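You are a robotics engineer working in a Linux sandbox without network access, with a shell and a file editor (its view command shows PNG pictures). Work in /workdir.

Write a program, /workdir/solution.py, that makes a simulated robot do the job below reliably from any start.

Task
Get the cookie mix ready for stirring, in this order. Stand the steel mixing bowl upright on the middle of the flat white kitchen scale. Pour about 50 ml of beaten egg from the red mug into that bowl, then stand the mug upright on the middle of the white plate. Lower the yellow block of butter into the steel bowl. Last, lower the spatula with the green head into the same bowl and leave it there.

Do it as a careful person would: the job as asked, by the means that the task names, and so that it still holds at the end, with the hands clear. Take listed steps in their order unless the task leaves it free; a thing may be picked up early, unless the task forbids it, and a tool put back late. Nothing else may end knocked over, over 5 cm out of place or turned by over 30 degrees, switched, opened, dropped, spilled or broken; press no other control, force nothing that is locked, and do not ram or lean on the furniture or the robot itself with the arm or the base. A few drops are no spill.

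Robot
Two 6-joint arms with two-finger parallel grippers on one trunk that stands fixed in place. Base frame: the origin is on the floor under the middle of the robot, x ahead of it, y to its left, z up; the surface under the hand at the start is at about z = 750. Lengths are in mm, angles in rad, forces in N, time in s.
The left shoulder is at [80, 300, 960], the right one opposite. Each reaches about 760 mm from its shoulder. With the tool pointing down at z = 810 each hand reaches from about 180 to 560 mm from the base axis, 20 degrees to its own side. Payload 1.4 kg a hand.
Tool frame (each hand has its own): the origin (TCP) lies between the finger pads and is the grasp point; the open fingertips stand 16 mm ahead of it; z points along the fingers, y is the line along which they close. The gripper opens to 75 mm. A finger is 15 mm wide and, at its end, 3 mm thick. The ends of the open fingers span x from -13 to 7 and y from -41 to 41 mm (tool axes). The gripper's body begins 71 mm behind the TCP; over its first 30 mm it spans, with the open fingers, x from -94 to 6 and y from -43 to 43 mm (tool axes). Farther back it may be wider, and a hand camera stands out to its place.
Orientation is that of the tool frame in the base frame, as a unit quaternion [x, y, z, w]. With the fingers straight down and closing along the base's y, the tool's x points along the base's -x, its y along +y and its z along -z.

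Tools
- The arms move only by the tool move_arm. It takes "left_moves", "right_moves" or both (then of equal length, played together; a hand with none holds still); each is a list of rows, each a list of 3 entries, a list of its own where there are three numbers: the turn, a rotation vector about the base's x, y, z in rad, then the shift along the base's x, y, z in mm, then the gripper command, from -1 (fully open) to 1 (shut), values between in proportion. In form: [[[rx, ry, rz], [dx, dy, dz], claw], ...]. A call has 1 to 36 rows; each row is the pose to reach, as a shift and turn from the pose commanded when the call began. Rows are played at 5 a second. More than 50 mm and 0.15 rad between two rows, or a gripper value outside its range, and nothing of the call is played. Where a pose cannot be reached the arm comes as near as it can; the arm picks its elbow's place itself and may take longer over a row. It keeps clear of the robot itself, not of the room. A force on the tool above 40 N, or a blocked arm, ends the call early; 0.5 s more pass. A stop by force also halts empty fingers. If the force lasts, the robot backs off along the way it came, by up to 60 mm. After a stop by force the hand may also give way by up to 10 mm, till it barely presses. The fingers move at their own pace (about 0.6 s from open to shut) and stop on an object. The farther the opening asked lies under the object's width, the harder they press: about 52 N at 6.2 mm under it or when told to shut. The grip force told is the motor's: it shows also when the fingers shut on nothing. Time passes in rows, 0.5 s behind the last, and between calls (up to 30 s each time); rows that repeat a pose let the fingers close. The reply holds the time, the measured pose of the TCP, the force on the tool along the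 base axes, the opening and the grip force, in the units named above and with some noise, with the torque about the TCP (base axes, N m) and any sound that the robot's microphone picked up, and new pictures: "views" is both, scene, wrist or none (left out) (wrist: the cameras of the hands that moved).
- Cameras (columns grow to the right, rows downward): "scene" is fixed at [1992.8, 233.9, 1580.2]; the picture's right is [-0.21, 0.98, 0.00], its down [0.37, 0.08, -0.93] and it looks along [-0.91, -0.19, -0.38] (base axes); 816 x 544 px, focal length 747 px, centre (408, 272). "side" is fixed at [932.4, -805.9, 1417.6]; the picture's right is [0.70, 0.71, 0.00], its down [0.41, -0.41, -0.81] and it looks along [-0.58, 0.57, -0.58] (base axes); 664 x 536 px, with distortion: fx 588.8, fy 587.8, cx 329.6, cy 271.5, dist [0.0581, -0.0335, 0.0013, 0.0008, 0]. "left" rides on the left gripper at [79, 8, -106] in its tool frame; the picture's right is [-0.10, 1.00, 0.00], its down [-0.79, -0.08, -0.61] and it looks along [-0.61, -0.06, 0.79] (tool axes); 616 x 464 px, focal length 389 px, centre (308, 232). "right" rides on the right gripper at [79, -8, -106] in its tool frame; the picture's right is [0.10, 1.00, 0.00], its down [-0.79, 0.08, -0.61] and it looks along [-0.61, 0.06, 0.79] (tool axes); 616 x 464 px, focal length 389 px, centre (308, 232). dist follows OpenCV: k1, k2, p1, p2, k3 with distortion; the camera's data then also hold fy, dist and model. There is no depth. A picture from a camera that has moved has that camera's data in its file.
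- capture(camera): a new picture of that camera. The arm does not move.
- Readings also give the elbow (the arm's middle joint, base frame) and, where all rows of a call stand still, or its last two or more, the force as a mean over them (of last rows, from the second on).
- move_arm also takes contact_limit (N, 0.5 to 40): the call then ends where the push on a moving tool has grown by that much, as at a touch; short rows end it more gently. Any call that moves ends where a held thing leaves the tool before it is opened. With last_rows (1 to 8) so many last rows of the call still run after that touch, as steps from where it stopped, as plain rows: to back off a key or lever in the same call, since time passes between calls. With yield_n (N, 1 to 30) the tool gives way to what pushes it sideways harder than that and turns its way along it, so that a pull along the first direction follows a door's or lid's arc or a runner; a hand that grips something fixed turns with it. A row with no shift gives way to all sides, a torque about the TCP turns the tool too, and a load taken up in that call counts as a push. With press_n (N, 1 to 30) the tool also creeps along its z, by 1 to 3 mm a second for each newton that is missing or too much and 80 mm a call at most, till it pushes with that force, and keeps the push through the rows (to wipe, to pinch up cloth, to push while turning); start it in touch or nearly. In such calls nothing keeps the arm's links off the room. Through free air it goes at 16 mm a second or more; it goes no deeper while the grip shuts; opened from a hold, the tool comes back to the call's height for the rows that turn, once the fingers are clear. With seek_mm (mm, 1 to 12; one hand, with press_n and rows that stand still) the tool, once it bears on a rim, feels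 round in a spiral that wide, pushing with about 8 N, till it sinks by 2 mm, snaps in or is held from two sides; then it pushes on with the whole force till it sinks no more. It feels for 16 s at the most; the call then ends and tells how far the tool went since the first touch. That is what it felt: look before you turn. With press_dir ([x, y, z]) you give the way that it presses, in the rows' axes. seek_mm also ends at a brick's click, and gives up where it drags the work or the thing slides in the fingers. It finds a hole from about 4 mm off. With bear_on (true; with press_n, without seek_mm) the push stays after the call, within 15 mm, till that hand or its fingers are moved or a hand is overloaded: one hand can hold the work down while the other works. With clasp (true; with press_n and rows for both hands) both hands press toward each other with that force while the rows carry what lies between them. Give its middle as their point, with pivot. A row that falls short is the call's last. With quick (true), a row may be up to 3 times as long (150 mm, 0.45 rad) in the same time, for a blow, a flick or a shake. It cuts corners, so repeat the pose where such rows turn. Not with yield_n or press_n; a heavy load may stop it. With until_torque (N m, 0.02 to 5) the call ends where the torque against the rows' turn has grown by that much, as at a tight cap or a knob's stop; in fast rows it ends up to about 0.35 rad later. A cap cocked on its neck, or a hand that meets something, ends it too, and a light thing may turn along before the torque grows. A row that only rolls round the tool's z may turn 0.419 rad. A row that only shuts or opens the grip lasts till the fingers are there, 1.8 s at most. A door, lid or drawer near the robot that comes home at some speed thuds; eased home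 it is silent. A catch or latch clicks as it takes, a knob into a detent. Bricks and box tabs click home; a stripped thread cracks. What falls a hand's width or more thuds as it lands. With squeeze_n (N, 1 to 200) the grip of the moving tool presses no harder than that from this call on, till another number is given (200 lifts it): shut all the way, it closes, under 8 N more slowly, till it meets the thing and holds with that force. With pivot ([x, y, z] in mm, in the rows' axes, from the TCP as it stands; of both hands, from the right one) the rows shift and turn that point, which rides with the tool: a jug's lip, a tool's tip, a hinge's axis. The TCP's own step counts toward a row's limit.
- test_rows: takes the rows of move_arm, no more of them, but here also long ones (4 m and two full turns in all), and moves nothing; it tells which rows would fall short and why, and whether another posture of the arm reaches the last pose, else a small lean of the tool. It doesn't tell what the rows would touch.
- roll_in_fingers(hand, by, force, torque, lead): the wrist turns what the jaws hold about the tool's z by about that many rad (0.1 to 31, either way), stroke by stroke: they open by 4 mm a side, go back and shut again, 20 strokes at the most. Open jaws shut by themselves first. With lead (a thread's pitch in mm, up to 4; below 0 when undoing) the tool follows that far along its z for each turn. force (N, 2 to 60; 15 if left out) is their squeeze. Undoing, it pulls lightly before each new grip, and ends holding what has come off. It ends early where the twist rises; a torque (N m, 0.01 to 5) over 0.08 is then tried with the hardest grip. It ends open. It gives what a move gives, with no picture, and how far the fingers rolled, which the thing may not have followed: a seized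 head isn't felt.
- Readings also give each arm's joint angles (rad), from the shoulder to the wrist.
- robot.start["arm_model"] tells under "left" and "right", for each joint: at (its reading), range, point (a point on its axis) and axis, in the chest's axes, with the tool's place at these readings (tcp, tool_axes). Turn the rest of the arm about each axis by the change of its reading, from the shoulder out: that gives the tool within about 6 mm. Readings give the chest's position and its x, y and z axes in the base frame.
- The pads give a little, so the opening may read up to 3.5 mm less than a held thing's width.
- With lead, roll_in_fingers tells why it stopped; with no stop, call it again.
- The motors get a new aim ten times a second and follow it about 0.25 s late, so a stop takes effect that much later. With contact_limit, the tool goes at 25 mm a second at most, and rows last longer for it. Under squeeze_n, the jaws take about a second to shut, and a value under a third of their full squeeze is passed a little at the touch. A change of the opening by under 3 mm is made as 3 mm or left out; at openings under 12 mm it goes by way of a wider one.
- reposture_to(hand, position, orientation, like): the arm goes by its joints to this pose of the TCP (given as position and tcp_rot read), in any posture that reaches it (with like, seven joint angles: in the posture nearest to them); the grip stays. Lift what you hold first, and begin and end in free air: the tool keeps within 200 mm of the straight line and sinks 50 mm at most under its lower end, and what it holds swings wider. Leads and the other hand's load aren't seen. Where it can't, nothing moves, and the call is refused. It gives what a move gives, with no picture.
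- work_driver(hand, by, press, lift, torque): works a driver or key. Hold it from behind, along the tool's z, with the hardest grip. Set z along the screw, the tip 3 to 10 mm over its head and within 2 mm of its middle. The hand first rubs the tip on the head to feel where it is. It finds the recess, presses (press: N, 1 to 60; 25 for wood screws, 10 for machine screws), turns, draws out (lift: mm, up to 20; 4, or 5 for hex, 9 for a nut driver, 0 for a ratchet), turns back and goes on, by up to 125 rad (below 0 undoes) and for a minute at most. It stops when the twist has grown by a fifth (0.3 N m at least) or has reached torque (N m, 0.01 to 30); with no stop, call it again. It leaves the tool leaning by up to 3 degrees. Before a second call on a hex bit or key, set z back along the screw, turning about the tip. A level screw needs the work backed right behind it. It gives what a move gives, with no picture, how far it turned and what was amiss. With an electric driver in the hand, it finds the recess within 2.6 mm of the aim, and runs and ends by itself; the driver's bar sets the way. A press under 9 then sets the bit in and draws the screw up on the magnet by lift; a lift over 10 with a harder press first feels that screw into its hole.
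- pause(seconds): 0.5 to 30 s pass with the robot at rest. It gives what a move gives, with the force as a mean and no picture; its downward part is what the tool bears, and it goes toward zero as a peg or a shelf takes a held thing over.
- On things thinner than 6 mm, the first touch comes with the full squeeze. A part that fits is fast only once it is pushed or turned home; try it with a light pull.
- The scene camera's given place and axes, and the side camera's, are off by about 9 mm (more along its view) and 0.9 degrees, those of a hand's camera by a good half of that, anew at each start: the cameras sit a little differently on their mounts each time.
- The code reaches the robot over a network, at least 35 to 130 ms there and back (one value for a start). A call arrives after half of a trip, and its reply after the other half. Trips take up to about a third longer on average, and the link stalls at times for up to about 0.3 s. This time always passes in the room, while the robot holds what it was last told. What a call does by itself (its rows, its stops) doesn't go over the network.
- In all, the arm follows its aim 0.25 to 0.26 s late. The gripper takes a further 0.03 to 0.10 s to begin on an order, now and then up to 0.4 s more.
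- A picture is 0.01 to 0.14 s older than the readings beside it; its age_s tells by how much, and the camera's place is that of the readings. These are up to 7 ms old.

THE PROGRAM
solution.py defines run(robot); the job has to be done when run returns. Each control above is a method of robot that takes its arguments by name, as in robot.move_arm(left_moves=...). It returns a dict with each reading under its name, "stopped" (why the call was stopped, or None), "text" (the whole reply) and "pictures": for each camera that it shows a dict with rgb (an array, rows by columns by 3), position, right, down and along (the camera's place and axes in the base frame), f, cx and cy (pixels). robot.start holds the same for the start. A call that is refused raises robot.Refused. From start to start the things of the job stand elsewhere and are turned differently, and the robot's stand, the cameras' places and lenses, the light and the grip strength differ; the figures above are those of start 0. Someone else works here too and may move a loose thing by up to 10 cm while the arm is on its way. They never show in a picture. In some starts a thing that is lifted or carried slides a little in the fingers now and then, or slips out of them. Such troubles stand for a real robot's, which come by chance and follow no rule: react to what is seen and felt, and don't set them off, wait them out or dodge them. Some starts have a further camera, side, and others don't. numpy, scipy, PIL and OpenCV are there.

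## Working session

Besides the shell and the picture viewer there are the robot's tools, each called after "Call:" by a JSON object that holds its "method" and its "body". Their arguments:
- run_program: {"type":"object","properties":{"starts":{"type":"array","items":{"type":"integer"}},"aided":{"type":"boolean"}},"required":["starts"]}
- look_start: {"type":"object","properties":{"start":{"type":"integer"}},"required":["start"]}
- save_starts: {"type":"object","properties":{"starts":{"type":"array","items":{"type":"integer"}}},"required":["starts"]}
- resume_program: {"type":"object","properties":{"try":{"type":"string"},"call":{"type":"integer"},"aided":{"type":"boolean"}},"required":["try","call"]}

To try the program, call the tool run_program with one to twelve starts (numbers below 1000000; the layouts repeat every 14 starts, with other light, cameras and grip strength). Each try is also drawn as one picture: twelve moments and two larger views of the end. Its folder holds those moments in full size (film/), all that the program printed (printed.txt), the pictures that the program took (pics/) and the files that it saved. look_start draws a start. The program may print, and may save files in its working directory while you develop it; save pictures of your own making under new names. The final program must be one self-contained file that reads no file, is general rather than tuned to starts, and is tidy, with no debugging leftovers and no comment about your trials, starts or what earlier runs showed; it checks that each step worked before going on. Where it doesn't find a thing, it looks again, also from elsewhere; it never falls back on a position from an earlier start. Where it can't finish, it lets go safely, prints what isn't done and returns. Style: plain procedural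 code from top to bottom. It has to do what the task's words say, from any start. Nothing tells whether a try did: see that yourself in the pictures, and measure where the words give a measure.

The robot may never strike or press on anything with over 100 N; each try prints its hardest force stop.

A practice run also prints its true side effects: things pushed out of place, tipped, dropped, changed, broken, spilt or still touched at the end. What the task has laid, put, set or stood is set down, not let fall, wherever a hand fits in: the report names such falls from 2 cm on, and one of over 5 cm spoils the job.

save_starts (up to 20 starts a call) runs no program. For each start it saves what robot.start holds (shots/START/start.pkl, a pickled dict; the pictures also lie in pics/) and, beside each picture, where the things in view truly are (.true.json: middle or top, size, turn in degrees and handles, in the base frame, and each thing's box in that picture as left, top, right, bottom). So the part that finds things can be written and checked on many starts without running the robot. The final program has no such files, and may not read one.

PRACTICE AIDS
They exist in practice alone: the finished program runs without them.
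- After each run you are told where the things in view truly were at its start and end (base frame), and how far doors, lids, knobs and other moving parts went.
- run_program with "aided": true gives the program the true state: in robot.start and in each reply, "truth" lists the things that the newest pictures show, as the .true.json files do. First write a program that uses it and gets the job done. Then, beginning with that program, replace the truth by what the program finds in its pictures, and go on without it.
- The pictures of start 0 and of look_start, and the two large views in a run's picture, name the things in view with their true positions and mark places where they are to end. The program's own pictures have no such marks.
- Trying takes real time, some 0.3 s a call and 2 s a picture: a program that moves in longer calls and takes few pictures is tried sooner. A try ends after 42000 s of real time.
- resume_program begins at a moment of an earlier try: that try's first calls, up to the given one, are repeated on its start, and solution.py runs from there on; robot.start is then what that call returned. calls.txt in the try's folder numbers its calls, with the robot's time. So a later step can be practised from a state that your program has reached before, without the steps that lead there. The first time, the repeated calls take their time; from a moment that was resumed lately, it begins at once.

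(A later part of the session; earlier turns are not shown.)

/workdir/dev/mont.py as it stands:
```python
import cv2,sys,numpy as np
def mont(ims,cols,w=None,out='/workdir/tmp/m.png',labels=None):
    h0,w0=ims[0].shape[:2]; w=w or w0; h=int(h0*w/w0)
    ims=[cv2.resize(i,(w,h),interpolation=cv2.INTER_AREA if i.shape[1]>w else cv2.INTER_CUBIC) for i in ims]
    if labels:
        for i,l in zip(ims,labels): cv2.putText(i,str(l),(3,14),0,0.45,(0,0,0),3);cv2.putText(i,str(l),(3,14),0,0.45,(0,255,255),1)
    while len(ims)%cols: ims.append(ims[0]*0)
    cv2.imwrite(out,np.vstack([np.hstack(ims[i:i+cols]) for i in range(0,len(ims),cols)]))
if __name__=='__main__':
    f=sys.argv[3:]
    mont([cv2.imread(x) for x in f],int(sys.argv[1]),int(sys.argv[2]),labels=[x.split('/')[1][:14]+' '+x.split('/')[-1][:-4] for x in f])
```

```bash
cd /workdir && cat src/p5_task.py
```

```text
# ---------------------------------------------------------------- the bowl

def toward_arm(S, hand, point):
    return bearing(S.arms[hand].points[0] - point)


def bowl_grips(S):
    bowl = where(S, "bowl")
    home = toward_arm(S, "left", bowl[:3, 3]) - bearing(bowl[:3, 0])
    return [(abs(swing) / 3 + 20 * (side < 0), rim_pinch(home + swing, side, 109, 85, 19))
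            for swing, side in product(range(-60, 61, 15), (1, -1))]


def pan_of(S):
    return carry(where(S, "scale"), PAN)


def watch(S, point):
    """Points the right camera at a point from its own side, from as near as the arm gets."""
    tools = (tool for distance in (400, 480, 560) for tool in viewpoints(S, "right", point, distance, (10, 20, 30, 40)))
    for tool in islice(tools, 1):
        travel(S, "right", tool)


def carry_bowl(S):
    """Carries the gripped bowl low over the scale's edge and sets it down on the pan. The right camera guides it."""
    start, grip = where(S, "bowl"), true_tool(S, "left")[:3, 3]
    raised = np.r_[start[:2, 3], TABLE + PAN[2] + 18]
    watch(S, sight(S, "bowl"))
    lift(S, "bowl", raised[2] - start[2, 3])
    S.held["bowl"] = ("left", inverse(true_tool(S, "left")) @ spin(np.cross(UP, start[:3, 3] - grip), 4, true_tool(S, "left")[:3, 3]) @ where(S, "bowl"))
    hover(S, "bowl", raised, "right")
    truth(S, 'bowl', cam='right')
    for _ in range(3):
        watch(S, pan_of(S) + UP * 70)
        if not observe(S, snapshot(S, "right"), "scale", 0.2):
            locate(S, "right", "scale")
            watch(S, pan_of(S) + UP * 70)
        pan, waiting = pan_of(S), levelled(where(S, "bowl"))
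        swing = wrapped(toward_arm(S, "left", pan) - toward_arm(S, "left", waiting[:3, 3]))
        move(S, "left", tool_for(S, "bowl", pose(pan + UP * 18, spin(UP, swing)[:3, :3] @ waiting[:3, :3])), step=16, sweep=3, hold=2)
        view = hover(S, "bowl", pan + UP * 18, "right")
        truth(S, 'bowl', cam='right')
        if observe(S, view, "scale", 0.2) and np.linalg.norm(pan_of(S) - pan) < 15:
            break
        say('SCALE NOT CONFIRMED')
        move(S, "left", tool_for(S, "bowl", waiting), step=16, sweep=3, hold=2)
    set_down(S, "bowl", levelled(pose(pan_of(S), where(S, "bowl")[:3, :3])), 4)
    travel(S, "right", PARKED["right"])


def slide_bowl(S):
    """Slides the gripped bowl to the middle of the pan that it stands on."""
    target = shifted(true_tool(S, "left"), (pan_of(S) - where(S, "bowl")[:3, 3]) * (1, 1, 0))
    move(S, "left", target, step=6)
    settle(S, "left", target)
    release(S, "bowl")


def deliver_bowl(S):
    (slide_bowl if S.supports["bowl"] > 0 else carry_bowl)(S)


def bowl_placed(S):
    """Looks at the bowl and the scale, and tells whether the bowl is on the pan's middle."""
    locate(S, "left", "bowl", "scale")
    return gap(where(S, "bowl"), pose(pan_of(S))) < 12


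# ---------------------------------------------------------------- the scale's display

GLYPHS = """
...+##++.......+#+.......+###+......+##++.........+++...+######++....++#++....+######++....+##++......++++....
..######+....+####+....+#######...+######+.......####...########+...#######..+#########..+#######...+######+..
.+##++###+..+#####+....####+###+..###++###+.....+####...###+..+....+###+###+..++++++###..###+.+##+..###++###..
.###...##+..+#+###+....##+...###..##+...##+.....#####...##+........###...++........+##+..##+...###.+##+...##+.
.##+...###.....+##...........##+........##+....##+###...##+........##+.............##+...##+...##+.+##....##+.
+##+...+##.....+##..........+##+.......+##....+##.+##...###+##+...+##+.++.........+##....+##..+##..+##....##+.
+##....+##.....+##..........###......+###.....##..+##...#######+..+#######+.......##+.....+#####+..+##+..+###.
+##....+##.....+##.........###.......###+....+#+..+##...##+..++#+.+###+.+##+.....+##......###+##+...###++####.
+##....+##.....+##.......+###..........+#+..+##...+##..........#+.+##+...+#+.....##+.....##+...+#+...+###+###.
.##+...+#+.....+##......+##+............+#+.###+++###+.........#+..##....+#+....+##.....+##....+##........+#+.
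.##+...+#+......#+......##+.......+.....+#+.+#########+........#+..##....+#+....+##.....+##....+##........##+.
.+#+..+##......+#+.....###.......+##....##+.......+##+..+#....+#+..+#+...+#+....##+......##....+##..++...+##..
..+#++##+....++###+....###+++++...+##++###........+##...+#++++#+....+#+++##.....##+......+##+.+##...+##+###+..
...+###+....++++#++++..###++++++...+#####.........+#+....++++++......++##+......##........++####.....+####+...
..............................................................................................................
"""
TEXT_WIDTH, DIGIT_WIDTH, UNIT_WIDTH = 50.8, 0.556, 0.889


def read_display(S, view):
    """The grams that a picture shows on the scale's display; None if they are not legible."""
    camera, scale = true_camera(S, view, S.mean)[0], where(S, "scale")

    def ink(across, down):
        across, down = np.meshgrid(across, down)
        return sample(view.channels["dark"], project(view.lens, camera, carry(scale, DISPLAY - np.dstack([down, across, 0 * down]))))

    window, brush = np.pad(np.ones((47, 119), np.float32), 5), np.ones((7, 7))
    inside, outside = window - cv2.erode(window, brush), cv2.dilate(window, brush) - window
    fits = cv2.matchTemplate(ink(np.arange(-88, 89) / 2, np.arange(-52, 53) / 2), inside / inside.sum() - outside / outside.sum(), cv2.TM_CCORR)
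    across, down = (np.array(cv2.minMaxLoc(fits)[3]) - 24) / 2
    sheet = np.float32([[".+#".index(mark) for mark in line] for line in GLYPHS.split()])
    glyphs = [cv2.GaussianBlur(cv2.resize(glyph, None, fx=2, fy=2), (0, 0), 1.0) for glyph in np.hsplit(sheet, 10)]
    readings = []
    for count in (3, 4):
        em = TEXT_WIDTH / (DIGIT_WIDTH * count + UNIT_WIDTH)
        cells = [ink(across - TEXT_WIDTH / 2 + em * (DIGIT_WIDTH * (k + 0.5) + np.arange(-13.5, 14) / 40),
                     down + em * (np.arange(-17.5, 18) / 40 - 0.1)) for k in range(count)]
        scores = np.array([[cv2.matchTemplate(cell, glyph, cv2.TM_CCOEFF_NORMED).max() for glyph in glyphs] for cell in cells])
        readings.append((scores.max(axis=1).min(), int("".join(map(str, scores.argmax(axis=1))))))
    likeness, grams = max(readings)
    say('   display', grams, round(float(likeness), 2), across, down)
    return grams if likeness > 0.65 else None


def weigh(S, expected=None):
    """The display's value once it has come to rest, or at once if it is still the expected one."""
    readings = []
    while len(readings) < 16:
        S.reply = S.robot.pause(seconds=0.8)
        readings.append(read_display(S, snapshot(S, "left")))
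        last = readings[-4:]
        if len(readings) == 1 and expected is not None and last[0] == expected:
            return expected
        if len(last) == 4 and (last.count(None) == 4 or None not in last and np.ptp(last) <= 1):
            return last[-1]
    legible = [grams for grams in readings[-7:] if grams is not None]
    return int(np.median(legible)) if len(legible) > 3 else None


def display_viewpoints(S):
    """Poses of the left hand that show the display past the bowl and out of the pouring hand's way, the sharpest first."""
    arm, scale, bowl = S.arms["left"], where(S, "scale"), where(S, "bowl")
    middle, rises = carry(scale, DISPLAY), np.linspace(10, 105, 9)[:, None, None]
    corners = carry(scale, DISPLAY + [(10, y, 0) for y in (-27, 0, 27)])
    over = shifted(true_tool(S, "right"), UP * 150)
    way = [true_tool(S, "right"), over, between(over, pouring(S, 30), 0.5)] + [pouring(S, tilt) for tilt in range(30, 101, 14)]
    pouring_hand = np.vstack([carry(tool, np.vstack([hand_points(5), carry(S.held["mug"][1], BODIES["mug"][::3])])) for tool in way])
    found = []
    for yaw, pitch, roll, across, up, distance in product(range(-75, 46, 15), (-20, -5, 10, 25), (-20, 0, 20), (-0.4, 0, 0.4),
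                                                         (0.42, 0.27), (210, 240, 270, 310)):
        axes = (tool_down((0, 0, 0), yaw) @ spin((0, 1, 0), -pitch) @ spin((1, 0, 0), roll))[:3, :3]
        local = unit((across, -up, 1))
        ray = axes @ arm.mount[:3, :3] @ local
        lines = carry(inverse(bowl), corners + (middle - ray * distance - corners) * rises / (-ray[2] * distance))
        if ray[2] < -0.4 and (np.linalg.norm(lines[..., :2], axis=2) > bowl_wall(lines[..., 2]) + 4 + 0.12 * rises[..., 0]).all():
            found.append((distance * local[2] ** 1.5 / (-ray[2]) ** 0.5, pose(middle - ray * distance - axes @ arm.mount[:3, 3], axes)))
    used = []
    for _, tool in sorted(found, key=lambda entry: entry[0]):
        points, camera = carry(tool, hand_points(75)), carry(tool, arm.mount[:3, 3])
        if (points[:, 2].min() > TABLE + 60 and all(np.linalg.norm(camera - other) > 60 for other in used) and clearance(S, points) > 22
                and apart(points, pouring_hand) > 65 and reachable(S, "left", tool)):
            used.append(camera)
            yield tool


def face_display(S):
    """Moves the left camera till it reads the display. Returns the grams."""
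    for tool in islice(display_viewpoints(S), 4):
        travel(S, "left", tool)
        grams = weigh(S)
        if grams is not None:
            return grams
    raise GiveUp("the scale's display cannot be read")


# ---------------------------------------------------------------- the egg and the mug

EGG_GRAMS, GRAMS_PER_DEGREE = 51, 5.7


def mug_grips(S):
    return [(abs(abs(azimuth) - 90) / 3 + 25 * (side > 0), rim_pinch(azimuth, side, 37, 82, along=5))
            for azimuth, side in product([*range(-135, -44, 15), *range(45, 136, 15)], (1, -1))]


def pouring(S, tilt):
    """The tool's pose that holds the mug's lip over the bowl, with the mug tilted toward the arm and clear of the rim."""
    grip, bowl = S.held["mug"][1], where(S, "bowl")[:3, 3]
    toward, lip = toward_arm(S, "right", bowl), bearing(-inverse(grip)[:3, 3])
    axes = (spin(heading(toward + 90), tilt) @ spin(UP, toward - lip))[:3, :3]
    nearer = np.clip(gap(pose(bowl), pose(S.arms["right"].points[0])) - 490, -35, 35)
    spout = bowl + nearer * heading(toward) + UP * (BOWL_HEIGHT + 18 + MUG_HEIGHT * max(np.cos(np.radians(tilt)), 0))
    return tool_for(S, "mug", pose(spout - axes @ (MUG_RADIUS * heading(lip) + UP * MUG_HEIGHT), axes))


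def tip_mug(S, old, new):
    tilts = np.linspace(old, new, 2 + int(abs(new - old) / 8))
    move(S, "right", *[pouring(S, tilt) for tilt in tilts[1:]], origin=pouring(S, old), step=12, sweep=3, hold=0)


def pour(S):
    """Tips the lifted mug over the bowl in ever smaller steps, till the scale shows the egg's weight."""
    lifted, carefully = true_tool(S, "right"), dict(cruise=TAKING["mug"].cruise, step=25, sweep=5)
    travel(S, "right", pouring(S, 30), **carefully)
    if not observe(S, snapshot(S, "left"), "bowl", 0.08):
        say('   BOWL NOT SEEN')
        travel(S, "right", shifted(lifted, UP * 140), **carefully)
        locate(S, "left", "bowl", "scale")
        face_display(S)
        travel(S, "right", pouring(S, 30), **carefully)
    say('   mug held', observe_held(S, snapshot(S, "right"), "mug"))
    settle(S, "right", pouring(S, 30), within=5, degrees=2)
    tilt = 30.0
    try:
        while S.poured < EGG_GRAMS - 3:
            if tilt > 100:
                raise GiveUp("the mug is empty")
            more = np.clip(0.8 * (EGG_GRAMS - S.poured) / GRAMS_PER_DEGREE, 0.6, 4)
            tip_mug(S, tilt, tilt + more)
            tilt += more
            grams = weigh(S, S.tare if S.poured == 0 else None)
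            S.poured = (face_display(S) if grams is None else grams) - S.tare
            say('   POUR', tilt, lean(where(S, 'mug')), S.poured)
    finally:
        if S.reply["right_width"] > S.arms["right"].gripped:
            tip_mug(S, tilt, 30)
    print('poured', weigh(S) - S.tare, 'tare', S.tare, 'tilt', round(tilt))


def carry_mug(S):
    """Pours from the gripped mug unless that is done, and stands it on the plate."""
    pours = S.poured < EGG_GRAMS - 3
    if pours:
        grams = face_display(S)
        S.tare = grams if S.tare is None else S.tare
        S.poured = grams - S.tare
    lift(S, "mug", 30)
    observe_held(S, snapshot(S, "right"), "mug")
    if pours:
        pour(S)
        travel(S, "left", PARKED["left"])
    for cruise in (TAKING["mug"].cruise, 880, 880):
        plate = where(S, "plate")
        places = [standing(plate[:3, 3], yaw, PLATE_FLOOR) for yaw in range(0, 360, 15)]
        rooms = [clearance(S, carry(tool_for(S, "mug", place), hand_points(32)), ["plate"]) for place in places]
        place = best_place(S, "mug", [(3 * max(30 - room, 0), place) for room, place in zip(rooms, places)])
        travel(S, "right", tool_for(S, "mug", shifted(place, UP * 45)), cruise=cruise, step=25, sweep=5)
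        if unmoved(S, hover(S, "mug", place[:3, 3] + UP * 45, "right"), "plate", plate):
            return set_down(S, "mug", standing(where(S, "plate")[:3, 3], bearing(place[:3, 0]), PLATE_FLOOR))
        if gap(plate, where(S, "plate")) < 1:
            break
    put_back(S, "mug")


def mug_placed(S):
    """Looks at the plate and the mug, and tells whether the egg is poured and the mug is on the plate's middle."""
    if S.supports["mug"] == 0:
        locate(S, "right", "plate")
    locate(S, "right", "mug", "plate")
    return S.poured >= EGG_GRAMS - 3 and gap(where(S, "mug"), where(S, "plate")) < 10


# ---------------------------------------------------------------- the butter and the spatula

def straddle(x, z, yaw, pitch):
    """A grip from above across a thing's width, in its frame; the pitch leans the hand toward its camera."""
    return tool_down((x, 0, z), yaw) @ spin((0, 1, 0), -pitch)


def butter_grips(S):
    return [(abs(pitch - 10) / 4 + 2 * max(abs(pitch - 10) - 10, 0) + abs(skew) * 2 + abs(roll) * 4 + abs(x) * 2.5,
             straddle(x, 22 + 0.6 * abs(roll), flip + skew, pitch) @ spin((1, 0, 0), roll))
            for x, flip, skew, pitch, roll in product((0, -12, 12), (0, 180), (0, -14, 14), range(-30, 41, 10), (0, -10, 10))]


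def spatula_grips(S):
    """With the camera over the handle, the hand leans back now so that it can dip the head later."""
    return [(abs(pitch - (0 if flip else 30)) / 1.5 + abs(x + 80) / 4, straddle(x, 18, flip, pitch))
            for x, flip, pitch in product((-80, -100, -120), (0, 180), range(-30, 31, 10))]


def heap(radius):
    """The height of the mix in the bowl at a distance from its middle."""
    return 37 - 16 * min(radius / 70, 1) ** 2


def crowding(S, name, place):
    """A cost for the opened hand's nearness to the bowl's wall when the held thing is at a place in it."""
    local = carry(inverse(where(S, "bowl")) @ tool_for(S, name, place), hand_points(TAKING[name].leaving))
    inward = np.maximum(bowl_wall(local[:, 2]) - 8 - np.linalg.norm(local[:, :2], axis=1), 0)
    return 3 * max(15 - np.hypot(inward, np.maximum(local[:, 2] - BOWL_HEIGHT, 0)).min(), 0)


def butter_places(S):
    """Beside the bowl's middle, which leaves the other half to the spatula."""
    bowl = where(S, "bowl")[:3, 3]
    places = [pose(bowl) @ spin(UP, yaw) @ pose((ahead, aside, heap(0) + max(abs(dip) - 10, 0))) @ spin((0, 1, 0), dip)
              for yaw, ahead, aside, dip in product(range(0, 360, 20), (-6, 6), (-28, 28), range(-20, 21, 10))]
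    return [(crowding(S, "butter", place) + lean(place), place) for place in places]


def spatula_places(S):
    """With the head on the mix beside the butter, and the handle just over the rim."""
    bowl, found = where(S, "bowl")[:3, 3], []
    blade = mirrored([(x, y, 0) for x in range(-50, 51, 10) for y in (9, 27)] + [(x, 9, 0) for x in range(-110, -50, 10)])
    for yaw, aside, flatter in product(range(0, 360, 10), (-50, -38, -26, 26, 38, 50), (0, 5, 10)):
        ahead, behind = np.sqrt(78 ** 2 - (abs(aside) + 20) ** 2), np.sqrt(112 ** 2 - aside ** 2)
        drop = BOWL_HEIGHT + 6 - heap(np.hypot(ahead, abs(aside) - 20))
        place = (pose(bowl) @ spin(UP, yaw) @ pose((-behind, aside, BOWL_HEIGHT + 6))
                 @ spin((0, 1, 0), np.degrees(np.arctan2(drop, ahead + behind)) - flatter)
                 @ pose((np.hypot(drop, ahead + behind) - SPATULA_TIP, 0, 0)))
        room = apart(carry(place, blade)[:, :2], S.butter_spots[::3, :2])
        if clearance(S, carry(place, BODIES["spatula"]), ["bowl", "butter"]) > 15:
            found.append((4 * max(12 - room, 0) + abs(aside) / 4 + 1.5 * flatter + crowding(S, "spatula", place), place))
    return found


def above_rim(S, name, place):
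    """The tool's pose that has a held thing over its place in the bowl, as level as may be and clear of the rim."""
    tool = pose(tool_for(S, name, place)[:3, 3], tool_for(S, name, levelled(place))[:3, :3])
    for _ in range(3):
        lowest = carry(tool @ S.held[name][1], BODIES[name])[:, 2].min()
        tool = eased(S, "left", shifted(tool, UP * (where(S, "bowl")[2, 3] + BOWL_HEIGHT + 25 - lowest)))
    return tool


def lower_in(S, name, places):
    """Carries a gripped thing over the bowl and lowers it in."""
    lift(S, name, 30)
    for again in (False, True):
        bowl, place = where(S, "bowl")[:3, 3], best_place(S, name, places(S))
        above = above_rim(S, name, place)
        travel(S, "left", above, cruise=above[2, 3] + 10, step=25, sweep=5)
        if observe(S, snapshot(S, "left"), "bowl", 0.08) or again:
            break
        say('   BOWL NOT SEEN')
        locate(S, "left", "bowl")
    say('   bowl', where(S, 'bowl')[:3, 3] - bowl, 'place', place[:3, 3] - bowl, bearing(place[:3, 0]), lean(place))
    set_down(S, name, shifted(place, where(S, "bowl")[:3, 3] - bowl), 3)


def spots_in_bowl(S, colour):
    """Looks into the bowl. Returns the points of a grid across it that show a colour."""
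    for tool in islice(viewpoints(S, "left", where(S, "bowl")[:3, 3] + UP * 40, 370), 1):
        travel(S, "left", tool)
    view = snapshot(S, "left")
    if not observe(S, view, "bowl"):
        locate(S, "left", "bowl")
        view = snapshot(S, "left")
    grid = np.array([(x, y, 62) for x, y in product(np.arange(-93, 94, CELL), repeat=2) if np.hypot(x, y) < 95]) + where(S, "bowl")[:3, 3]
    pixels = project(view.lens, true_camera(S, view, S.mean)[0], grid)
    spots = grid[sample(view.colours[colour] * view.free, pixels) > 0.5]
    say('   spots', colour, len(spots) * CELL ** 2)
    return spots


def lies_in_bowl(S, name):
    """Looks whether the butter or the spatula's head is in the bowl; if not, where else it is."""
    if over_bowl(S, where(S, name)):
        spots = spots_in_bowl(S, FACES[name][2])
        if len(spots) * CELL ** 2 > 1200:
            S.butter_spots = spots if name == "butter" else S.butter_spots
            return True
    locate(S, "left", name)
    return False


def with_bowl_placed(S):
    """The record as it will be once the bowl stands on the scale."""
    return SimpleNamespace(**dict(vars(S), references=dict(S.references, bowl=pose(pan_of(S)))))


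def butter_roomy(S):
    """Tells whether the hand will get at the butter once the bowl is on the scale; if in doubt, it looks."""
    def roomy():
        later = with_bowl_placed(S)
        tools = [where(S, "butter") @ grip for cost, grip in butter_grips(S) if cost < 27]
        return any(room_for(later, "butter", tool) > 11 and reachable(S, "left", tool, backed(tool, 100)) for tool in tools)

    if not roomy():
        locate(S, "left", "butter", "scale", "spatula")
    return roomy()


def shift_butter(S):
    """Sets the gripped butter down nearby, where the hand has room both now and with the bowl on the scale."""
    lift(S, "butter", 30)
    start, rated = S.sources["butter"], []
    for distance, direction, swing in product((25, 50, 75), range(0, 360, 30), range(-45, 46, 15)):
        place = standing(start[:3, 3] + distance * heading(direction), bearing(start[:3, 0]) + swing)
        room = min(min(room_for(scene, "butter", tool_for(S, "butter", place)), 2 * clearance(scene, carry(place, BODIES["butter"])))
                   for scene in (S, with_bowl_placed(S)))
        rated.append((3 * max(32 - room, 0) + distance / 8 + abs(swing) / 10, place))
    set_down(S, "butter", best_place(S, "butter", rated), 3)
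```

```bash
cd /workdir && cat dev/rec.py dev/rep.py dev/pics.py dev/full.py dev/ed.py; ls runs; ls runs/016* | head -30
```

```text
# ---------------- DEV ONLY
import pickle, traceback, sys
LOG = open('out.txt', 'w')
def say(*a): print(*[np.round(x, 1) if isinstance(x, (np.ndarray, float, np.floating)) else x for x in a], file=LOG, flush=True)
TN = {'scale':'kitchen scale','plate':'side plate','bowl':'steel mixing bowl','mug':'mug','butter':'butter','spatula':'silicone spatula'}
class Rec:
    def __init__(s, robot):
        s.robot = robot; s.start = robot.start; s.Refused = robot.Refused; s.n = 0; s.f = open('log.pkl', 'wb'); s.keep('start', {}, robot.start); s.last = robot.start
    def keep(s, name, kw, r):
        d = dict(r); d['pictures'] = {c: dict(p, rgb=cv2.imencode('.png', p['rgb'], [cv2.IMWRITE_PNG_COMPRESSION, 1])[1]) for c, p in r.get('pictures', {}).items()}
        S = globals().get('DEVS')
        st = None if S is None else dict(mean=S.mean.copy(), cover=S.cover.astype(np.float32), references=dict(S.references), held=dict(S.held), supports=dict(S.supports), wood=dict(S.wood))
        pickle.dump((s.n, name, kw, d, st, [f.name for f in traceback.extract_stack()[:-2]][-6:]), s.f); s.f.flush()
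    def __getattr__(s, name):
        def call(**kw):
            r = getattr(s.robot, name)(**kw); s.n += 1; s.keep(name, kw, r); s.last = r
            if name == 'move_arm':
                h = 'left' if 'left_moves' in kw else 'right'
                st = [f.name for f in traceback.extract_stack()[:-1] if f.name not in ('play', 'call', 'run', '<module>')][-3:]
                say(f'  #{s.n}', '/'.join(st), h[0], len(kw[h + '_moves']), 't', r['time_s'], r[h + '_position'], 'F', r[h + '_contact_force'], 'w', r[h + '_width'], r[h + '_grasp_force'], r['stopped'] or '', *[f'{k}={v}' for k, v in r.items() if 'sound' in k or 'heard' in k or 'short' in k])
            return r
        return call
_begin = begin
def begin(robot):
    global DEVS
    DEVS = _begin(robot); return DEVS
def truth(S, *names, cam='scene'):
    r = S.robot.capture(camera=cam)
    for n in names:
        for t in r.get('truth', []):
            if t['name'] == TN[n]: say('   TRUE', n, t['centre'], 'yaw', t['yaw'], 'tilt', t['tilt'], t['foot_top_z'])
def checkpoint(S, name):
    d = dict(vars(S)); d.pop('robot'); pickle.dump((S.robot.n, d), open(f'ck_{name}.pkl', 'wb')); say('CHECKPOINT', name, S.robot.n)
def restore(robot, path):
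    global DEVS
    n, d = pickle.load(open(path, 'rb')); DEVS = SimpleNamespace(robot=Rec(robot), **d); DEVS.robot.n = n; return DEVS
# short report of runs: rep.py prefix
import sys,glob,re,os
for d in sorted(glob.glob(f'/workdir/runs/{sys.argv[1]}*'),key=lambda s:int(s.split('start')[-1])):
    T=open(d+'/out.txt').read().split('\n')
    disp=[float(l.split()[2]) for l in T if l.startswith('   display')]
    print('==',os.path.basename(d),'survey',*[l.split()[2] for l in T if 'CHECKPOINT survey' in l],'pour',' '.join(f'{float(l.split()[2]):.0f}:{l.split()[3]}' for l in T if 'POUR' in l and l.split()[3]!='0'),'| illegible',sum(x<0.65 for x in disp),'/',len(disp),'| spots',*[l.split()[2] for l in T if l.startswith('   spots')],'| grips',*['/'.join(l.split()[-2:]) for l in T if 'take/set_claw' in l])
    n=''
    for l in T:
        if l.startswith('  #'): n=l.split()[0]
        big=l.startswith('   held') and max(abs(float(x)) for x in re.findall(r'-?\d+\.\d*',l)[:2])>7
        if big or re.search('UNSEEN|NOT SEEN|SCALE NOT|held \w+ False|stopped|MOVED',l) or (l.startswith('   unmoved') and float(l.split()[1])>6): print('    ',n,re.sub(r' +',' ',l.strip())[:200])
# overlays of chosen calls: pics.py cols width run:n,n run:n ...
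exec(open('/workdir/dev/off.py').read())
cols,w=int(sys.argv[1]),int(sys.argv[2]); ims=[]; lab=[]
for spec in sys.argv[3:]:
    run,ns=spec.split(':'); ns=[int(x) for x in ns.split(',')]; L=load(run); src=load(os.environ['BASE']) if 'BASE' in os.environ else L
    S=begin(SimpleNamespace(start=dec(src[0][3]))); S.reply=L[0][3]
    for i,(n,name,kw,r,st,stack) in enumerate(L):
        if name!='capture':
            if 'left_width' in r: S.reply=r
            continue
        if n not in ns: continue
        r=dec(r); st=L[min(i+1,len(L)-1)][4]
        for k,v in st.items(): setattr(S,k,v)
        for h in r['pictures']:
            if h in HANDS: S.arms[h].calibrated=True; ims.append(overlay(S,view_of(S,h,r)))
            else: ims.append(cv2.resize(r['pictures'][h]['rgb'][...,::-1],(616,464)))
            lab.append(f'{run[4:]} {n} {h} '+'/'.join(stack[-3:-1]))
mont(ims,cols,w,labels=lab)
exec(open('/workdir/dev/off.py').read())
exec(open('/workdir/src/p3_motion.py').read()+open('/workdir/src/p4_handling.py').read()+open('/workdir/src/p5_task.py').read()+open('/workdir/src/p6_run.py').read())
def say(*a): pass
def state(run,at,L=None,base=None):
    """S as it was just before call `at`"""
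    L=L or load(run); S=begin(SimpleNamespace(start=dec((base or L)[0][3]))); S.reply=L[0][3]
    for n,name,kw,r,st,stack in L[1:]:
        if n>=at:
            for k,v in st.items(): setattr(S,k,v)
            break
        if name!='capture' and 'left_width' in r: S.reply=r
    for h in HANDS: S.arms[h].calibrated=True
    return S
P={i:f'/workdir/src/{n}.py' for i,n in enumerate(('p1_geometry','p2_vision','p3_motion','p4_handling','p5_task','p6_run'),1)}
def sub(i, old, new):
    s = open(P[i]).read(); assert s.count(old) == 1, (i, old, s.count(old)); open(P[i], 'w').write(s.replace(old, new))
def func(i, name, new):
    """replace a top-level function"""
    import re
    s = open(P[i]).read(); m = re.search(r'^def %s\(.*?(?=^\S|\Z)' % name, s, re.S | re.M); 
    a = m.start(); rest = re.search(r'\n\n\n(?=\S)|\n*\Z', s[a:]); b = a + rest.start()
    open(P[i], 'w').write(s[:a] + new.strip('\n') + s[b:] if new.strip() else s[:a] + s[a + rest.end():])
002_start0
003_start3
004_start0
004_start21
004_start4
004_start9
006_start6
006_start7
007_start5
007_start7
008_start3
009_start3
010_start3
011_start3
012_start3
012_start8
013_start0
013_start1
013_start11
013_start2
013_start5
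013_start8
014_start5
015_start15
015_start18
015_start2
015_start20
015_start23
015_start25
016_start1001
016_start1004
016_start1006
016_start1007
016_start1008
016_start1011
016_start1013
016_start1016
runs/016_start1001:
calls.txt
ck_bowl.pkl
ck_butter.pkl
ck_mug.pkl
ck_spatula.pkl
ck_survey.pkl
film
film.png
log.pkl
out.txt
pics
printed.txt
solution.py

runs/016_start1004:
calls.txt
ck_bowl.pkl
ck_butter.pkl
ck_mug.pkl
ck_spatula.pkl
ck_survey.pkl
film
film.png
log.pkl
out.txt
pics
printed.txt
solution.py
```

```bash
cd /workdir && python3 dev/rep.py 016 | cut -c1-260 && python3 dev/pics.py 3 500 016_start1001:42,45,52,55,63 016_start1004:36,37,38,39,40,41,42,43,44,45,46 && grep -n -E "#(3[0-9]|4[0-9]|5[0-9]|6[0-9]) |held|SCALE|TRUE" runs/016_start1001/out.txt | head -60 | cut -c1-170
```

```text
== 016_start1001 survey 22 pour 65:5 70:34 74:49 | illegible 4 / 41 | spots 5508.0 3168.0 | grips 10.0/50.9 7.8/50.6 51.4/9.7 15.2/50.9
     #45 SCALE NOT CONFIRMED
     #55 SCALE NOT CONFIRMED
     #63 SCALE NOT CONFIRMED
== 016_start1004 survey 22 pour 64:1 69:23 74:47 75:52 | illegible 0 / 39 | spots 5454.0 6030.0 | grips 10.0/56.1 8.0/56.2 52.0/7.1 15.2/56.1
     #44 held bowl False [0. 0. 0.] [0. 0. 0.]
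     #46 held bowl False [0. 0. 0.] [0. 0. 0.]
     #46 SCALE NOT CONFIRMED
== 016_start1006 survey 20 pour 65:2 69:23 74:50 | illegible 0 / 32 | spots 6138.0 3303.0 | grips 9.9/56.6 7.6/55.9 53.5/3.2 14.9/55.9
== 016_start1007 survey 22 pour 66:5 70:33 74:47 74:51 | illegible 0 / 38 | spots 6381.0 6381.0 | grips 10.1/57.3 8.4/56.8 50.9/22.3 15.4/57.1
     #171 held mug True [-1.8 7.6 -1.5] [13.5 4.8 -0.2]
== 016_start1008 survey 20 pour 64:1 69:20 74:48 | illegible 0 / 33 | spots 4131.0 3690.0 | grips 52.5/6.2 9.2/51.9 8.5/52.5 52.8/4.7 15.2/51.8
== 016_start1011 survey 20 pour 68:13 74:46 75:51 | illegible 0 / 39 | spots 6390.0 2907.0 | grips 9.9/57.1 7.8/56.9 50.2/16.4 15.1/56.9
== 016_start1013 survey 20 pour 69:14 74:45 75:48 | illegible 0 / 34 | spots 6489.0 3969.0 | grips 9.9/60.1 8.7/59.9 52.4/4.6 15.2/60.4
== 016_start1016 survey 22 pour 65:5 70:34 74:48 | illegible 0 / 35 | spots 6498.0 6210.0 | grips 9.8/56.2 7.7/55.6 52.3/5.3 15.4/55.9
27:  #31 put/take/move l 9 t 48.6 [515.7, 261.7, 827.3] F [-0.5, -0.1, 1.8] w 42.2 0.0 
28:  #32 put/take/set_claw l 2 t 50.0 [520.6, 256.6, 829.4] F [-1.2, -1.6, 1.6] w 10.0 50.9 
29:  #33 carry_bowl/watch/travel r 17 t 54.2 [421.1, 27.7, 1068.1] F [-3.2, -3.5, -2.6] w 75.1 0.1 
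30:  #34 carry_bowl/lift/move l 11 t 57.0 [515.2, 254.4, 847.2] F [-0.6, 0.1, -11.2] w 10.0 51.8 
31:   held bowl True [-2.  -3.5 -8.9] [-24.   14.7   2.7]
32:  #36 carry_bowl/hover/move l 9 t 59.6 [528.6, 233.2, 866.9] F [7.4, 0.9, -10.0] w 10.4 51.0 
33:   held bowl True [-0.2 -0.8 -1.1] [-3.7  0.1  2.3]
34:  #38 carry_bowl/hover/move l 3 t 61.0 [529.0, 226.3, 867.8] F [6.0, -0.7, -9.0] w 10.4 50.8 
35:   held bowl True [-0.1  0.  -0.1] [ 0.6  0.5 -0.1]
36:   TRUE bowl [629.0, 229.0, 839.0] yaw -83.0 tilt 1 [787.0, 891.0]
37:  #41 carry_bowl/watch/travel r 7 t 63.4 [349.4, -7.1, 1075.9] F [-2.6, -5.0, -3.3] w 75.1 0.0 
38:  #43 deliver_bowl/carry_bowl/move l 18 t 67.7 [348.1, 125.5, 874.1] F [4.5, -1.4, -8.2] w 10.4 50.9 
39:   held bowl True [-0.7  1.8  3.7] [ 6.9  0.5 -0.9]
40:  #45 carry_bowl/hover/move l 6 t 69.8 [348.0, 134.8, 866.3] F [2.5, -3.0, -8.1] w 10.4 51.8 
41:   held bowl True [0.3 0.4 1.2] [ 2.2  1.  -0.2]
42:   TRUE bowl [442.0, 96.0, 839.0] yaw -104.0 tilt 1 [787.0, 892.0]
43:SCALE NOT CONFIRMED
44:  #48 deliver_bowl/carry_bowl/move l 18 t 74.4 [531.7, 227.1, 872.3] F [-6.0, 0.8, -8.2] w 10.4 50.8 
45:  #49 carry_bowl/watch/travel r 3 t 75.6 [346.8, -7.4, 1074.2] F [1.1, 0.4, 1.4] w 75.1 0.1 
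46:  #51 deliver_bowl/carry_bowl/move l 18 t 79.9 [354.2, 130.4, 861.6] F [3.2, -1.2, -10.9] w 10.4 51.7 
47:   held bowl True [ 0.2 -0.6 -1.4] [-2.1 -1.7  0.3]
48:  #53 carry_bowl/hover/move l 6 t 82.0 [352.1, 124.4, 869.1] F [3.6, -1.0, -10.3] w 10.4 51.2 
49:   held bowl True [ 0.1 -0.7 -0.9] [-0.8 -0.9 -0.1]
50:  #55 carry_bowl/hover/move l 3 t 83.5 [348.4, 127.1, 868.5] F [4.7, -2.1, -9.5] w 10.4 51.7 
51:   held bowl True [0.  0.4 0.9] [1.7 0.1 0.3]
52:   TRUE bowl [445.0, 96.0, 841.0] yaw -99.0 tilt 0 [789.0, 893.0]
53:SCALE NOT CONFIRMED
54:  #58 deliver_bowl/carry_bowl/move l 18 t 88.1 [526.4, 228.7, 877.6] F [-6.5, 0.0, -9.4] w 10.4 50.7 
55:  #59 carry_bowl/watch/travel r 3 t 89.3 [346.1, -8.3, 1071.7] F [1.6, 2.5, 3.6] w 75.1 0.1 
56:  #61 deliver_bowl/carry_bowl/move l 18 t 93.6 [350.7, 134.0, 863.2] F [3.8, -0.1, -9.7] w 10.4 50.8 
57:   held bowl True [ 0.  -0.2 -0.8] [-2.   1.3  0.2]
58:  #63 carry_bowl/hover/move l 3 t 95.0 [350.2, 129.1, 867.9] F [4.0, -0.6, -9.7] w 10.4 50.6 
59:   held bowl True [-0.1 -0.8 -1. ] [-0.2 -0.3  0.3]
60:   TRUE bowl [446.0, 96.0, 839.0] yaw -101.0 tilt 1 [787.0, 891.0]
61:SCALE NOT CONFIRMED
62:  #66 deliver_bowl/carry_bowl/move l 18 t 99.7 [525.9, 225.9, 886.3] F [-6.6, -0.7, -9.3] w 10.4 51.2 
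63:  #67 carry_bowl/set_down/move l 11 t 102.5 [436.1, 164.9, 868.8] F [6.1, -0.3, -9.5] w 10.4 51.2 
64:  #68 carry_bowl/set_down/move l 12 t 105.4 [353.9, 103.4, 856.8] F [4.0, -2.4, -9.4] w 10.4 50.8 
65:  #69 set_down/settle/move l 2 t 106.2 [353.9, 103.4, 856.8] F [4.0, -1.2, -8.5] w 10.4 51.4 
75:   TRUE bowl [449.0, 100.0, 819.0] yaw -87.0 tilt 0 [768.0, 869.0]
99:   held mug True [-0.5  3.5  3.8] [-0.4 -2.  -0.4]
102:   held mug True [ 0.1 -0.1  0.3] [ 0.8 -1.8  0.1]
103:   mug held True
165:   held mug True [-0.5  0.7 -1.5] [0.8 3.3 1.1]
167:   held mug True [ 0.1 -0.1  0.1] [-0.2 -0.3 -0.4]
179:   TRUE mug [408.0, -344.0, 802.0] yaw -20.0 tilt 0 [755.0, 850.0]
206:   TRUE butter [455.0, 134.0, 824.0] yaw -19.0 tilt 12 [800.0, 848.0]
230:   TRUE spatula [380.0, 95.0, 857.0] yaw -30.0 tilt 22 [801.0, 913.0]/workdir/dev/rep.py:11: SyntaxWarning: invalid escape sequence '\w'
  if big or re.search('UNSEEN|NOT SEEN|SCALE NOT|held \w+ False|stopped|MOVED',l) or (l.startswith('   unmoved') and float(l.split()[1])>6): print('    ',n,re.sub(r' +',' ',l.strip())[:200])
```

View /workdir/tmp/m.png

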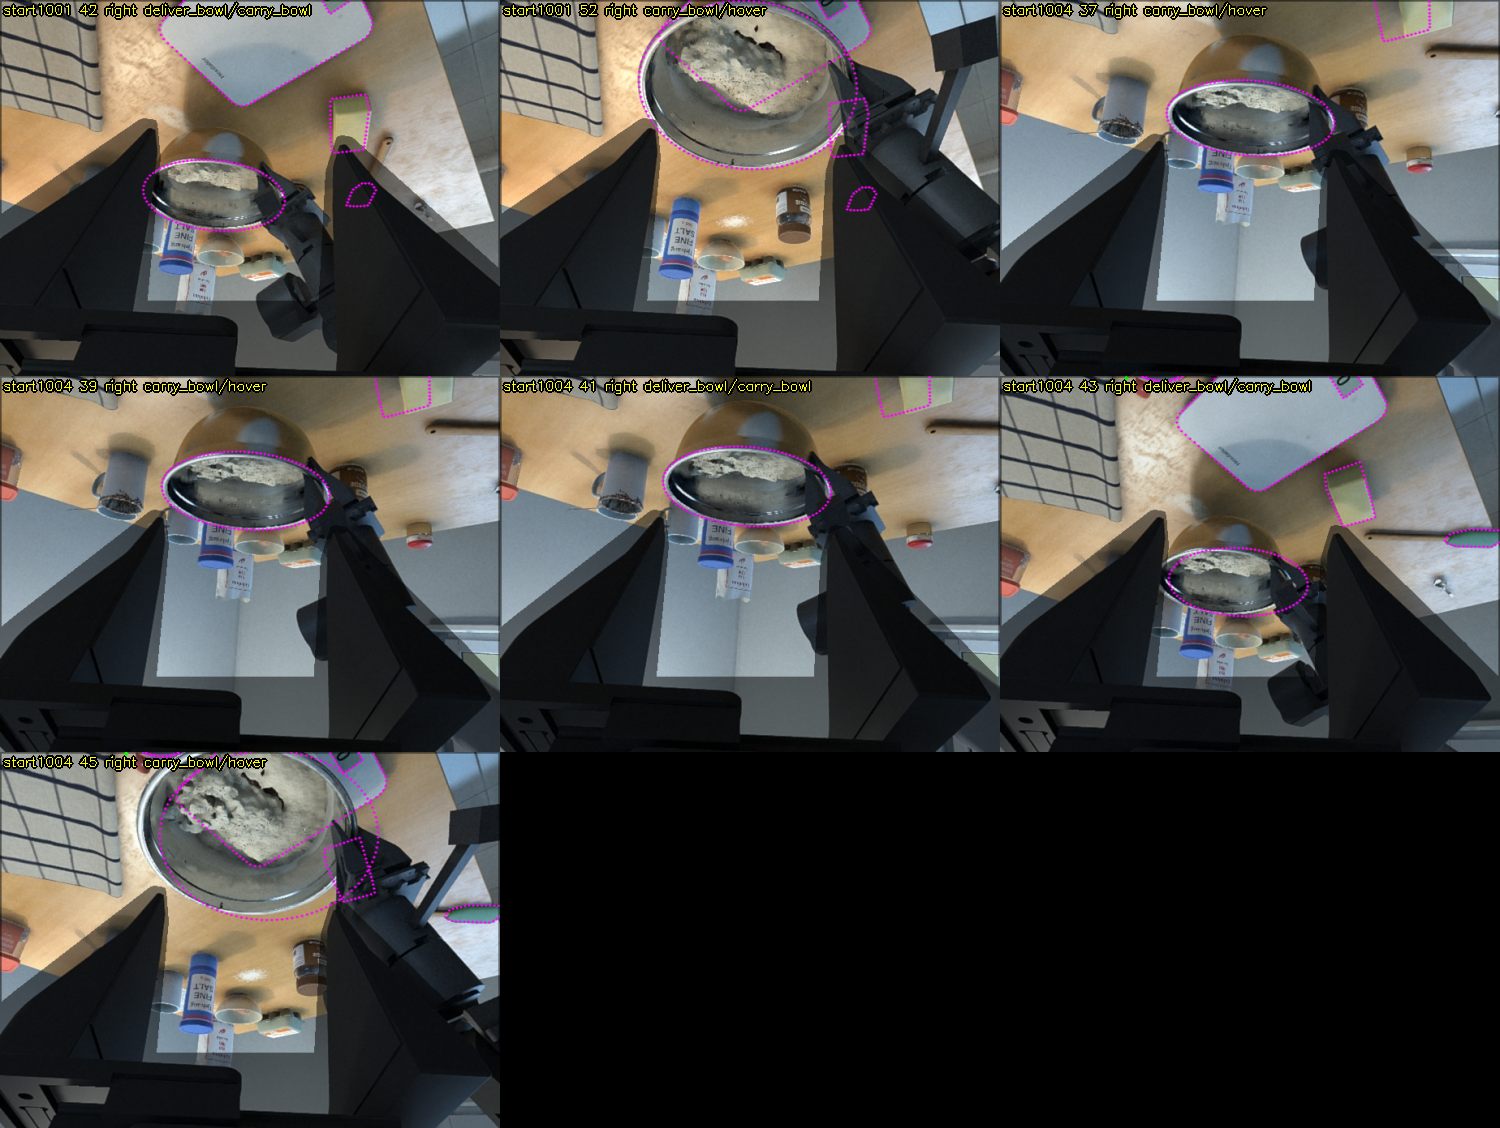

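```bash
cd /workdir && cat dev/off.py; grep -n capture runs/016_start1001/calls.txt | sed -n 10,32p | cut -c1-120; sed -n 25,60p runs/016_start1004/out.txt | cut -c1-150
```

```text
import sys,os,pickle,time,glob; sys.path.insert(0,'/workdir/dev')
def say(*a): pass
from mont import mont
exec(open('/workdir/src/p1_geometry.py').read()+open('/workdir/src/p2_vision.py').read())
np.set_printoptions(precision=2,suppress=True,linewidth=180)
TN={'scale':'kitchen scale','plate':'side plate','bowl':'steel mixing bowl','mug':'mug','butter':'butter','spatula':'silicone spatula'}
def truepose(tr,name):
    for t in tr:
        if t['name']==TN[name]:
            yaw=t['yaw']+(90 if name=='scale' else 0); c=np.array(t['centre'],float)+heading(yaw)*{'mug':-19,'spatula':82}.get(name,0)
            return standing(c,yaw)
def overlay(S,view,names=None,cam=None):
    im=view.lens['rgb'][...,::-1].copy(); im[view.free==0]//=2
    cam=true_camera(S,view,S.mean)[0] if cam is None else cam
    for n in names or S.references:
        for pts,ch in OUTLINES[n]:
            for u in silhouette(view.lens,cam,where(S,n),pts)[1]:
                if abs(u).max()<2000: cv2.circle(im,(int(u[0]*16),int(u[1]*16)),16,(255,0,255),-1,cv2.LINE_AA,4)
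        if n=='mug':
            for u in project(view.lens,cam,carry(where(S,n),MUG_HANDLE)):
                if abs(u).max()<2000: cv2.circle(im,(int(u[0]),int(u[1])),2,(0,255,0),-1)
    return im
def load(run):
    f=open(f'/workdir/runs/{run}/log.pkl','rb'); L=[]
    while True:
        try: L.append(pickle.load(f))
        except EOFError: break
    return L
def dec(r):
    r=dict(r); r['pictures']={c:dict(p,rgb=cv2.imdecode(p['rgb'],1)) for c,p in r['pictures'].items()}; return r
def replay(run,names=None):
    """runs the filter over a run's pictures; returns S, views, truth"""
    if run.startswith('004'):
        L=pickle.load(open(f'/workdir/runs/{run}/log.pkl','rb')); r0=L[0][1]; seq=[(r,r) for t,r in L[1:]]
    else:
        L=load(run); r0=dec(L[0][3]); seq=[]; last=r0
        for n,name,kw,r,st,stack in L[1:]:
            if name=='move_arm': last=r
            elif name=='capture': seq.append((last,dec(r)))
    S=begin(SimpleNamespace(start=r0)); V=[]
    for last,r in seq:
        S.reply=last
        for h in r['pictures']:
            if h not in HANDS: continue
            arm=S.arms[h]
            if not arm.calibrated:
                arm.stills.append(r['pictures'][h]['rgb'])
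                if len(arm.stills)==3: fit_mount(S,h)
            v=view_of(S,h,r); v.seen=[x for x in names or THINGS if observe(S,v,x)]; V.append(v)
    return S,V,r0['truth']
25:25 38.9 s capture
27:27 42.9 s capture
30:30 45.8 s capture
35:35 57.0 s capture
37:37 59.7 s capture
39:39 61.1 s capture
40:40 61.4 s capture
42:42 63.5 s capture
44:44 67.8 s capture
46:46 69.8 s capture
47:47 70.1 s capture
50:50 75.7 s capture
52:52 80.0 s capture
54:54 82.1 s capture
56:56 83.5 s capture
57:57 83.8 s capture
60:60 89.4 s capture
62:62 93.7 s capture
64:64 95.1 s capture
65:65 95.4 s capture
78:78 123.7 s capture
80:80 126.6 s capture
82:82 128.8 s capture
   unmoved 0.4
  #31 put/take/move l 9 t 49.8 [463.3, 218.3, 827.1] F [-0.5, 0.2, 1.5] w 42.0 0.1 
  #32 put/take/set_claw l 2 t 51.2 [466.6, 215.5, 828.3] F [-1.4, -0.7, 2.1] w 10.0 56.1 
  #33 carry_bowl/watch/travel r 15 t 55.1 [387.5, -20.9, 1051.4] F [-1.5, -1.1, -1.8] w 75.2 0.1 
  #34 carry_bowl/lift/move l 11 t 57.9 [459.1, 215.8, 847.2] F [-1.0, 0.2, -12.1] w 10.0 56.8 
   held bowl True [-0.5 -2.2 -7.6] [-20.3  29.4  -5.7]
  #36 carry_bowl/hover/move l 10 t 60.8 [492.6, 190.7, 875.5] F [-4.4, 1.3, -10.0] w 10.0 56.5 
   held bowl True [-0.3 -0.4 -0.9] [-1.7  1.2 -3.2]
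  #38 carry_bowl/hover/move l 6 t 62.9 [497.0, 185.6, 870.6] F [-1.9, 0.0, -6.5] w 10.0 55.9 
   held bowl True [ 0.1 -0.1 -0.2] [-0.3 -1.  -0.8]
  #40 carry_bowl/hover/move l 3 t 64.3 [494.9, 185.5, 864.7] F [0.3, 0.3, -5.7] w 10.0 56.0 
   TRUE bowl [597.0, 177.0, 837.0] yaw -85.0 tilt 0 [786.0, 888.0]
  #42 carry_bowl/watch/travel r 7 t 66.5 [317.5, -69.2, 1066.2] F [-4.2, -4.0, -6.0] w 75.2 0.1 
  #44 deliver_bowl/carry_bowl/move l 18 t 70.9 [321.4, 82.7, 855.9] F [3.9, -1.4, -9.7] w 10.0 56.5 
   held bowl False [0. 0. 0.] [0. 0. 0.]
  #46 carry_bowl/hover/move l 6 t 73.0 [321.2, 83.3, 862.5] F [1.7, 0.2, -11.1] w 10.0 55.8 
   held bowl False [0. 0. 0.] [0. 0. 0.]
   TRUE bowl [409.0, 27.0, 834.0] yaw -109.0 tilt 1 [782.0, 886.0]
SCALE NOT CONFIRMED
  #49 deliver_bowl/carry_bowl/move l 18 t 77.7 [493.2, 183.5, 872.0] F [-6.1, 1.5, -8.8] w 10.0 56.4 
  #50 carry_bowl/watch/travel r 3 t 78.9 [300.9, -65.6, 1065.8] F [2.0, 0.9, 2.2] w 75.2 0.1 
  #52 deliver_bowl/carry_bowl/move l 18 t 83.3 [322.3, 83.2, 860.5] F [2.7, -1.7, -9.7] w 10.0 56.3 
   held bowl True [-0.4  1.5  4.7] [  7.7 -18.2  11.9]
  #54 carry_bowl/hover/move l 7 t 85.6 [310.6, 100.9, 868.9] F [3.1, -2.7, -9.8] w 10.0 55.9 
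   held bowl True [-0.1  0.4  0.7] [ 1.6  0.8 -0.1]
   TRUE bowl [398.0, 43.0, 843.0] yaw -109.0 tilt 1 [791.0, 896.0]
  #57 carry_bowl/set_down/move l 2 t 87.0 [305.6, 104.8, 862.8] F [0.8, -1.7, -7.5] w 10.0 56.7 
  #58 set_down/settle/move l 2 t 88.0 [306.7, 104.2, 862.3] F [-2.9, 0.7, -7.2] w 10.0 55.8 
  #59 carry_bowl/set_down/move l 6 t 89.8 [310.9, 101.9, 847.6] F [-1.4, -0.3, -5.7] w 10.0 55.5 
  #60 set_down/release/unload l 10 t 92.5 [308.3, 104.1, 844.3] F [-2.0, 3.1, 2.5] w 10.0 56.1 
  #61 set_down/release/set_claw l 2 t 93.7 [308.1, 104.0, 842.3] F [-1.4, 1.4, -0.1] w 42.4 0.0 
  #62 release/withdraw/move l 7 t 95.7 [285.7, 119.2, 907.9] F [-2.2, 0.0, -2.4] w 42.4 0.0 
  #63 deliver_bowl/carry_bowl/travel r 14 t 99.1 [294.2, -415.9, 989.1] F [2.3, -0.6, 1.5] w 75.2 0.1 
  #64 look_closely/look/travel l 16 t 103.1 [326.4, 122.6, 1036.8] F [-2.5, 1.9, -2.4] w 75.2 0.0 
  #66 _run_code/put/travel l 12 t 106.3 [290.0, 414.4, 993.1] F [1.0, -1.0, 0.0] w 75.2 0.0 
   TRUE bowl [398.0, 46.0, 819.0] yaw -109.0 tilt 0 [768.0, 869.0]
```

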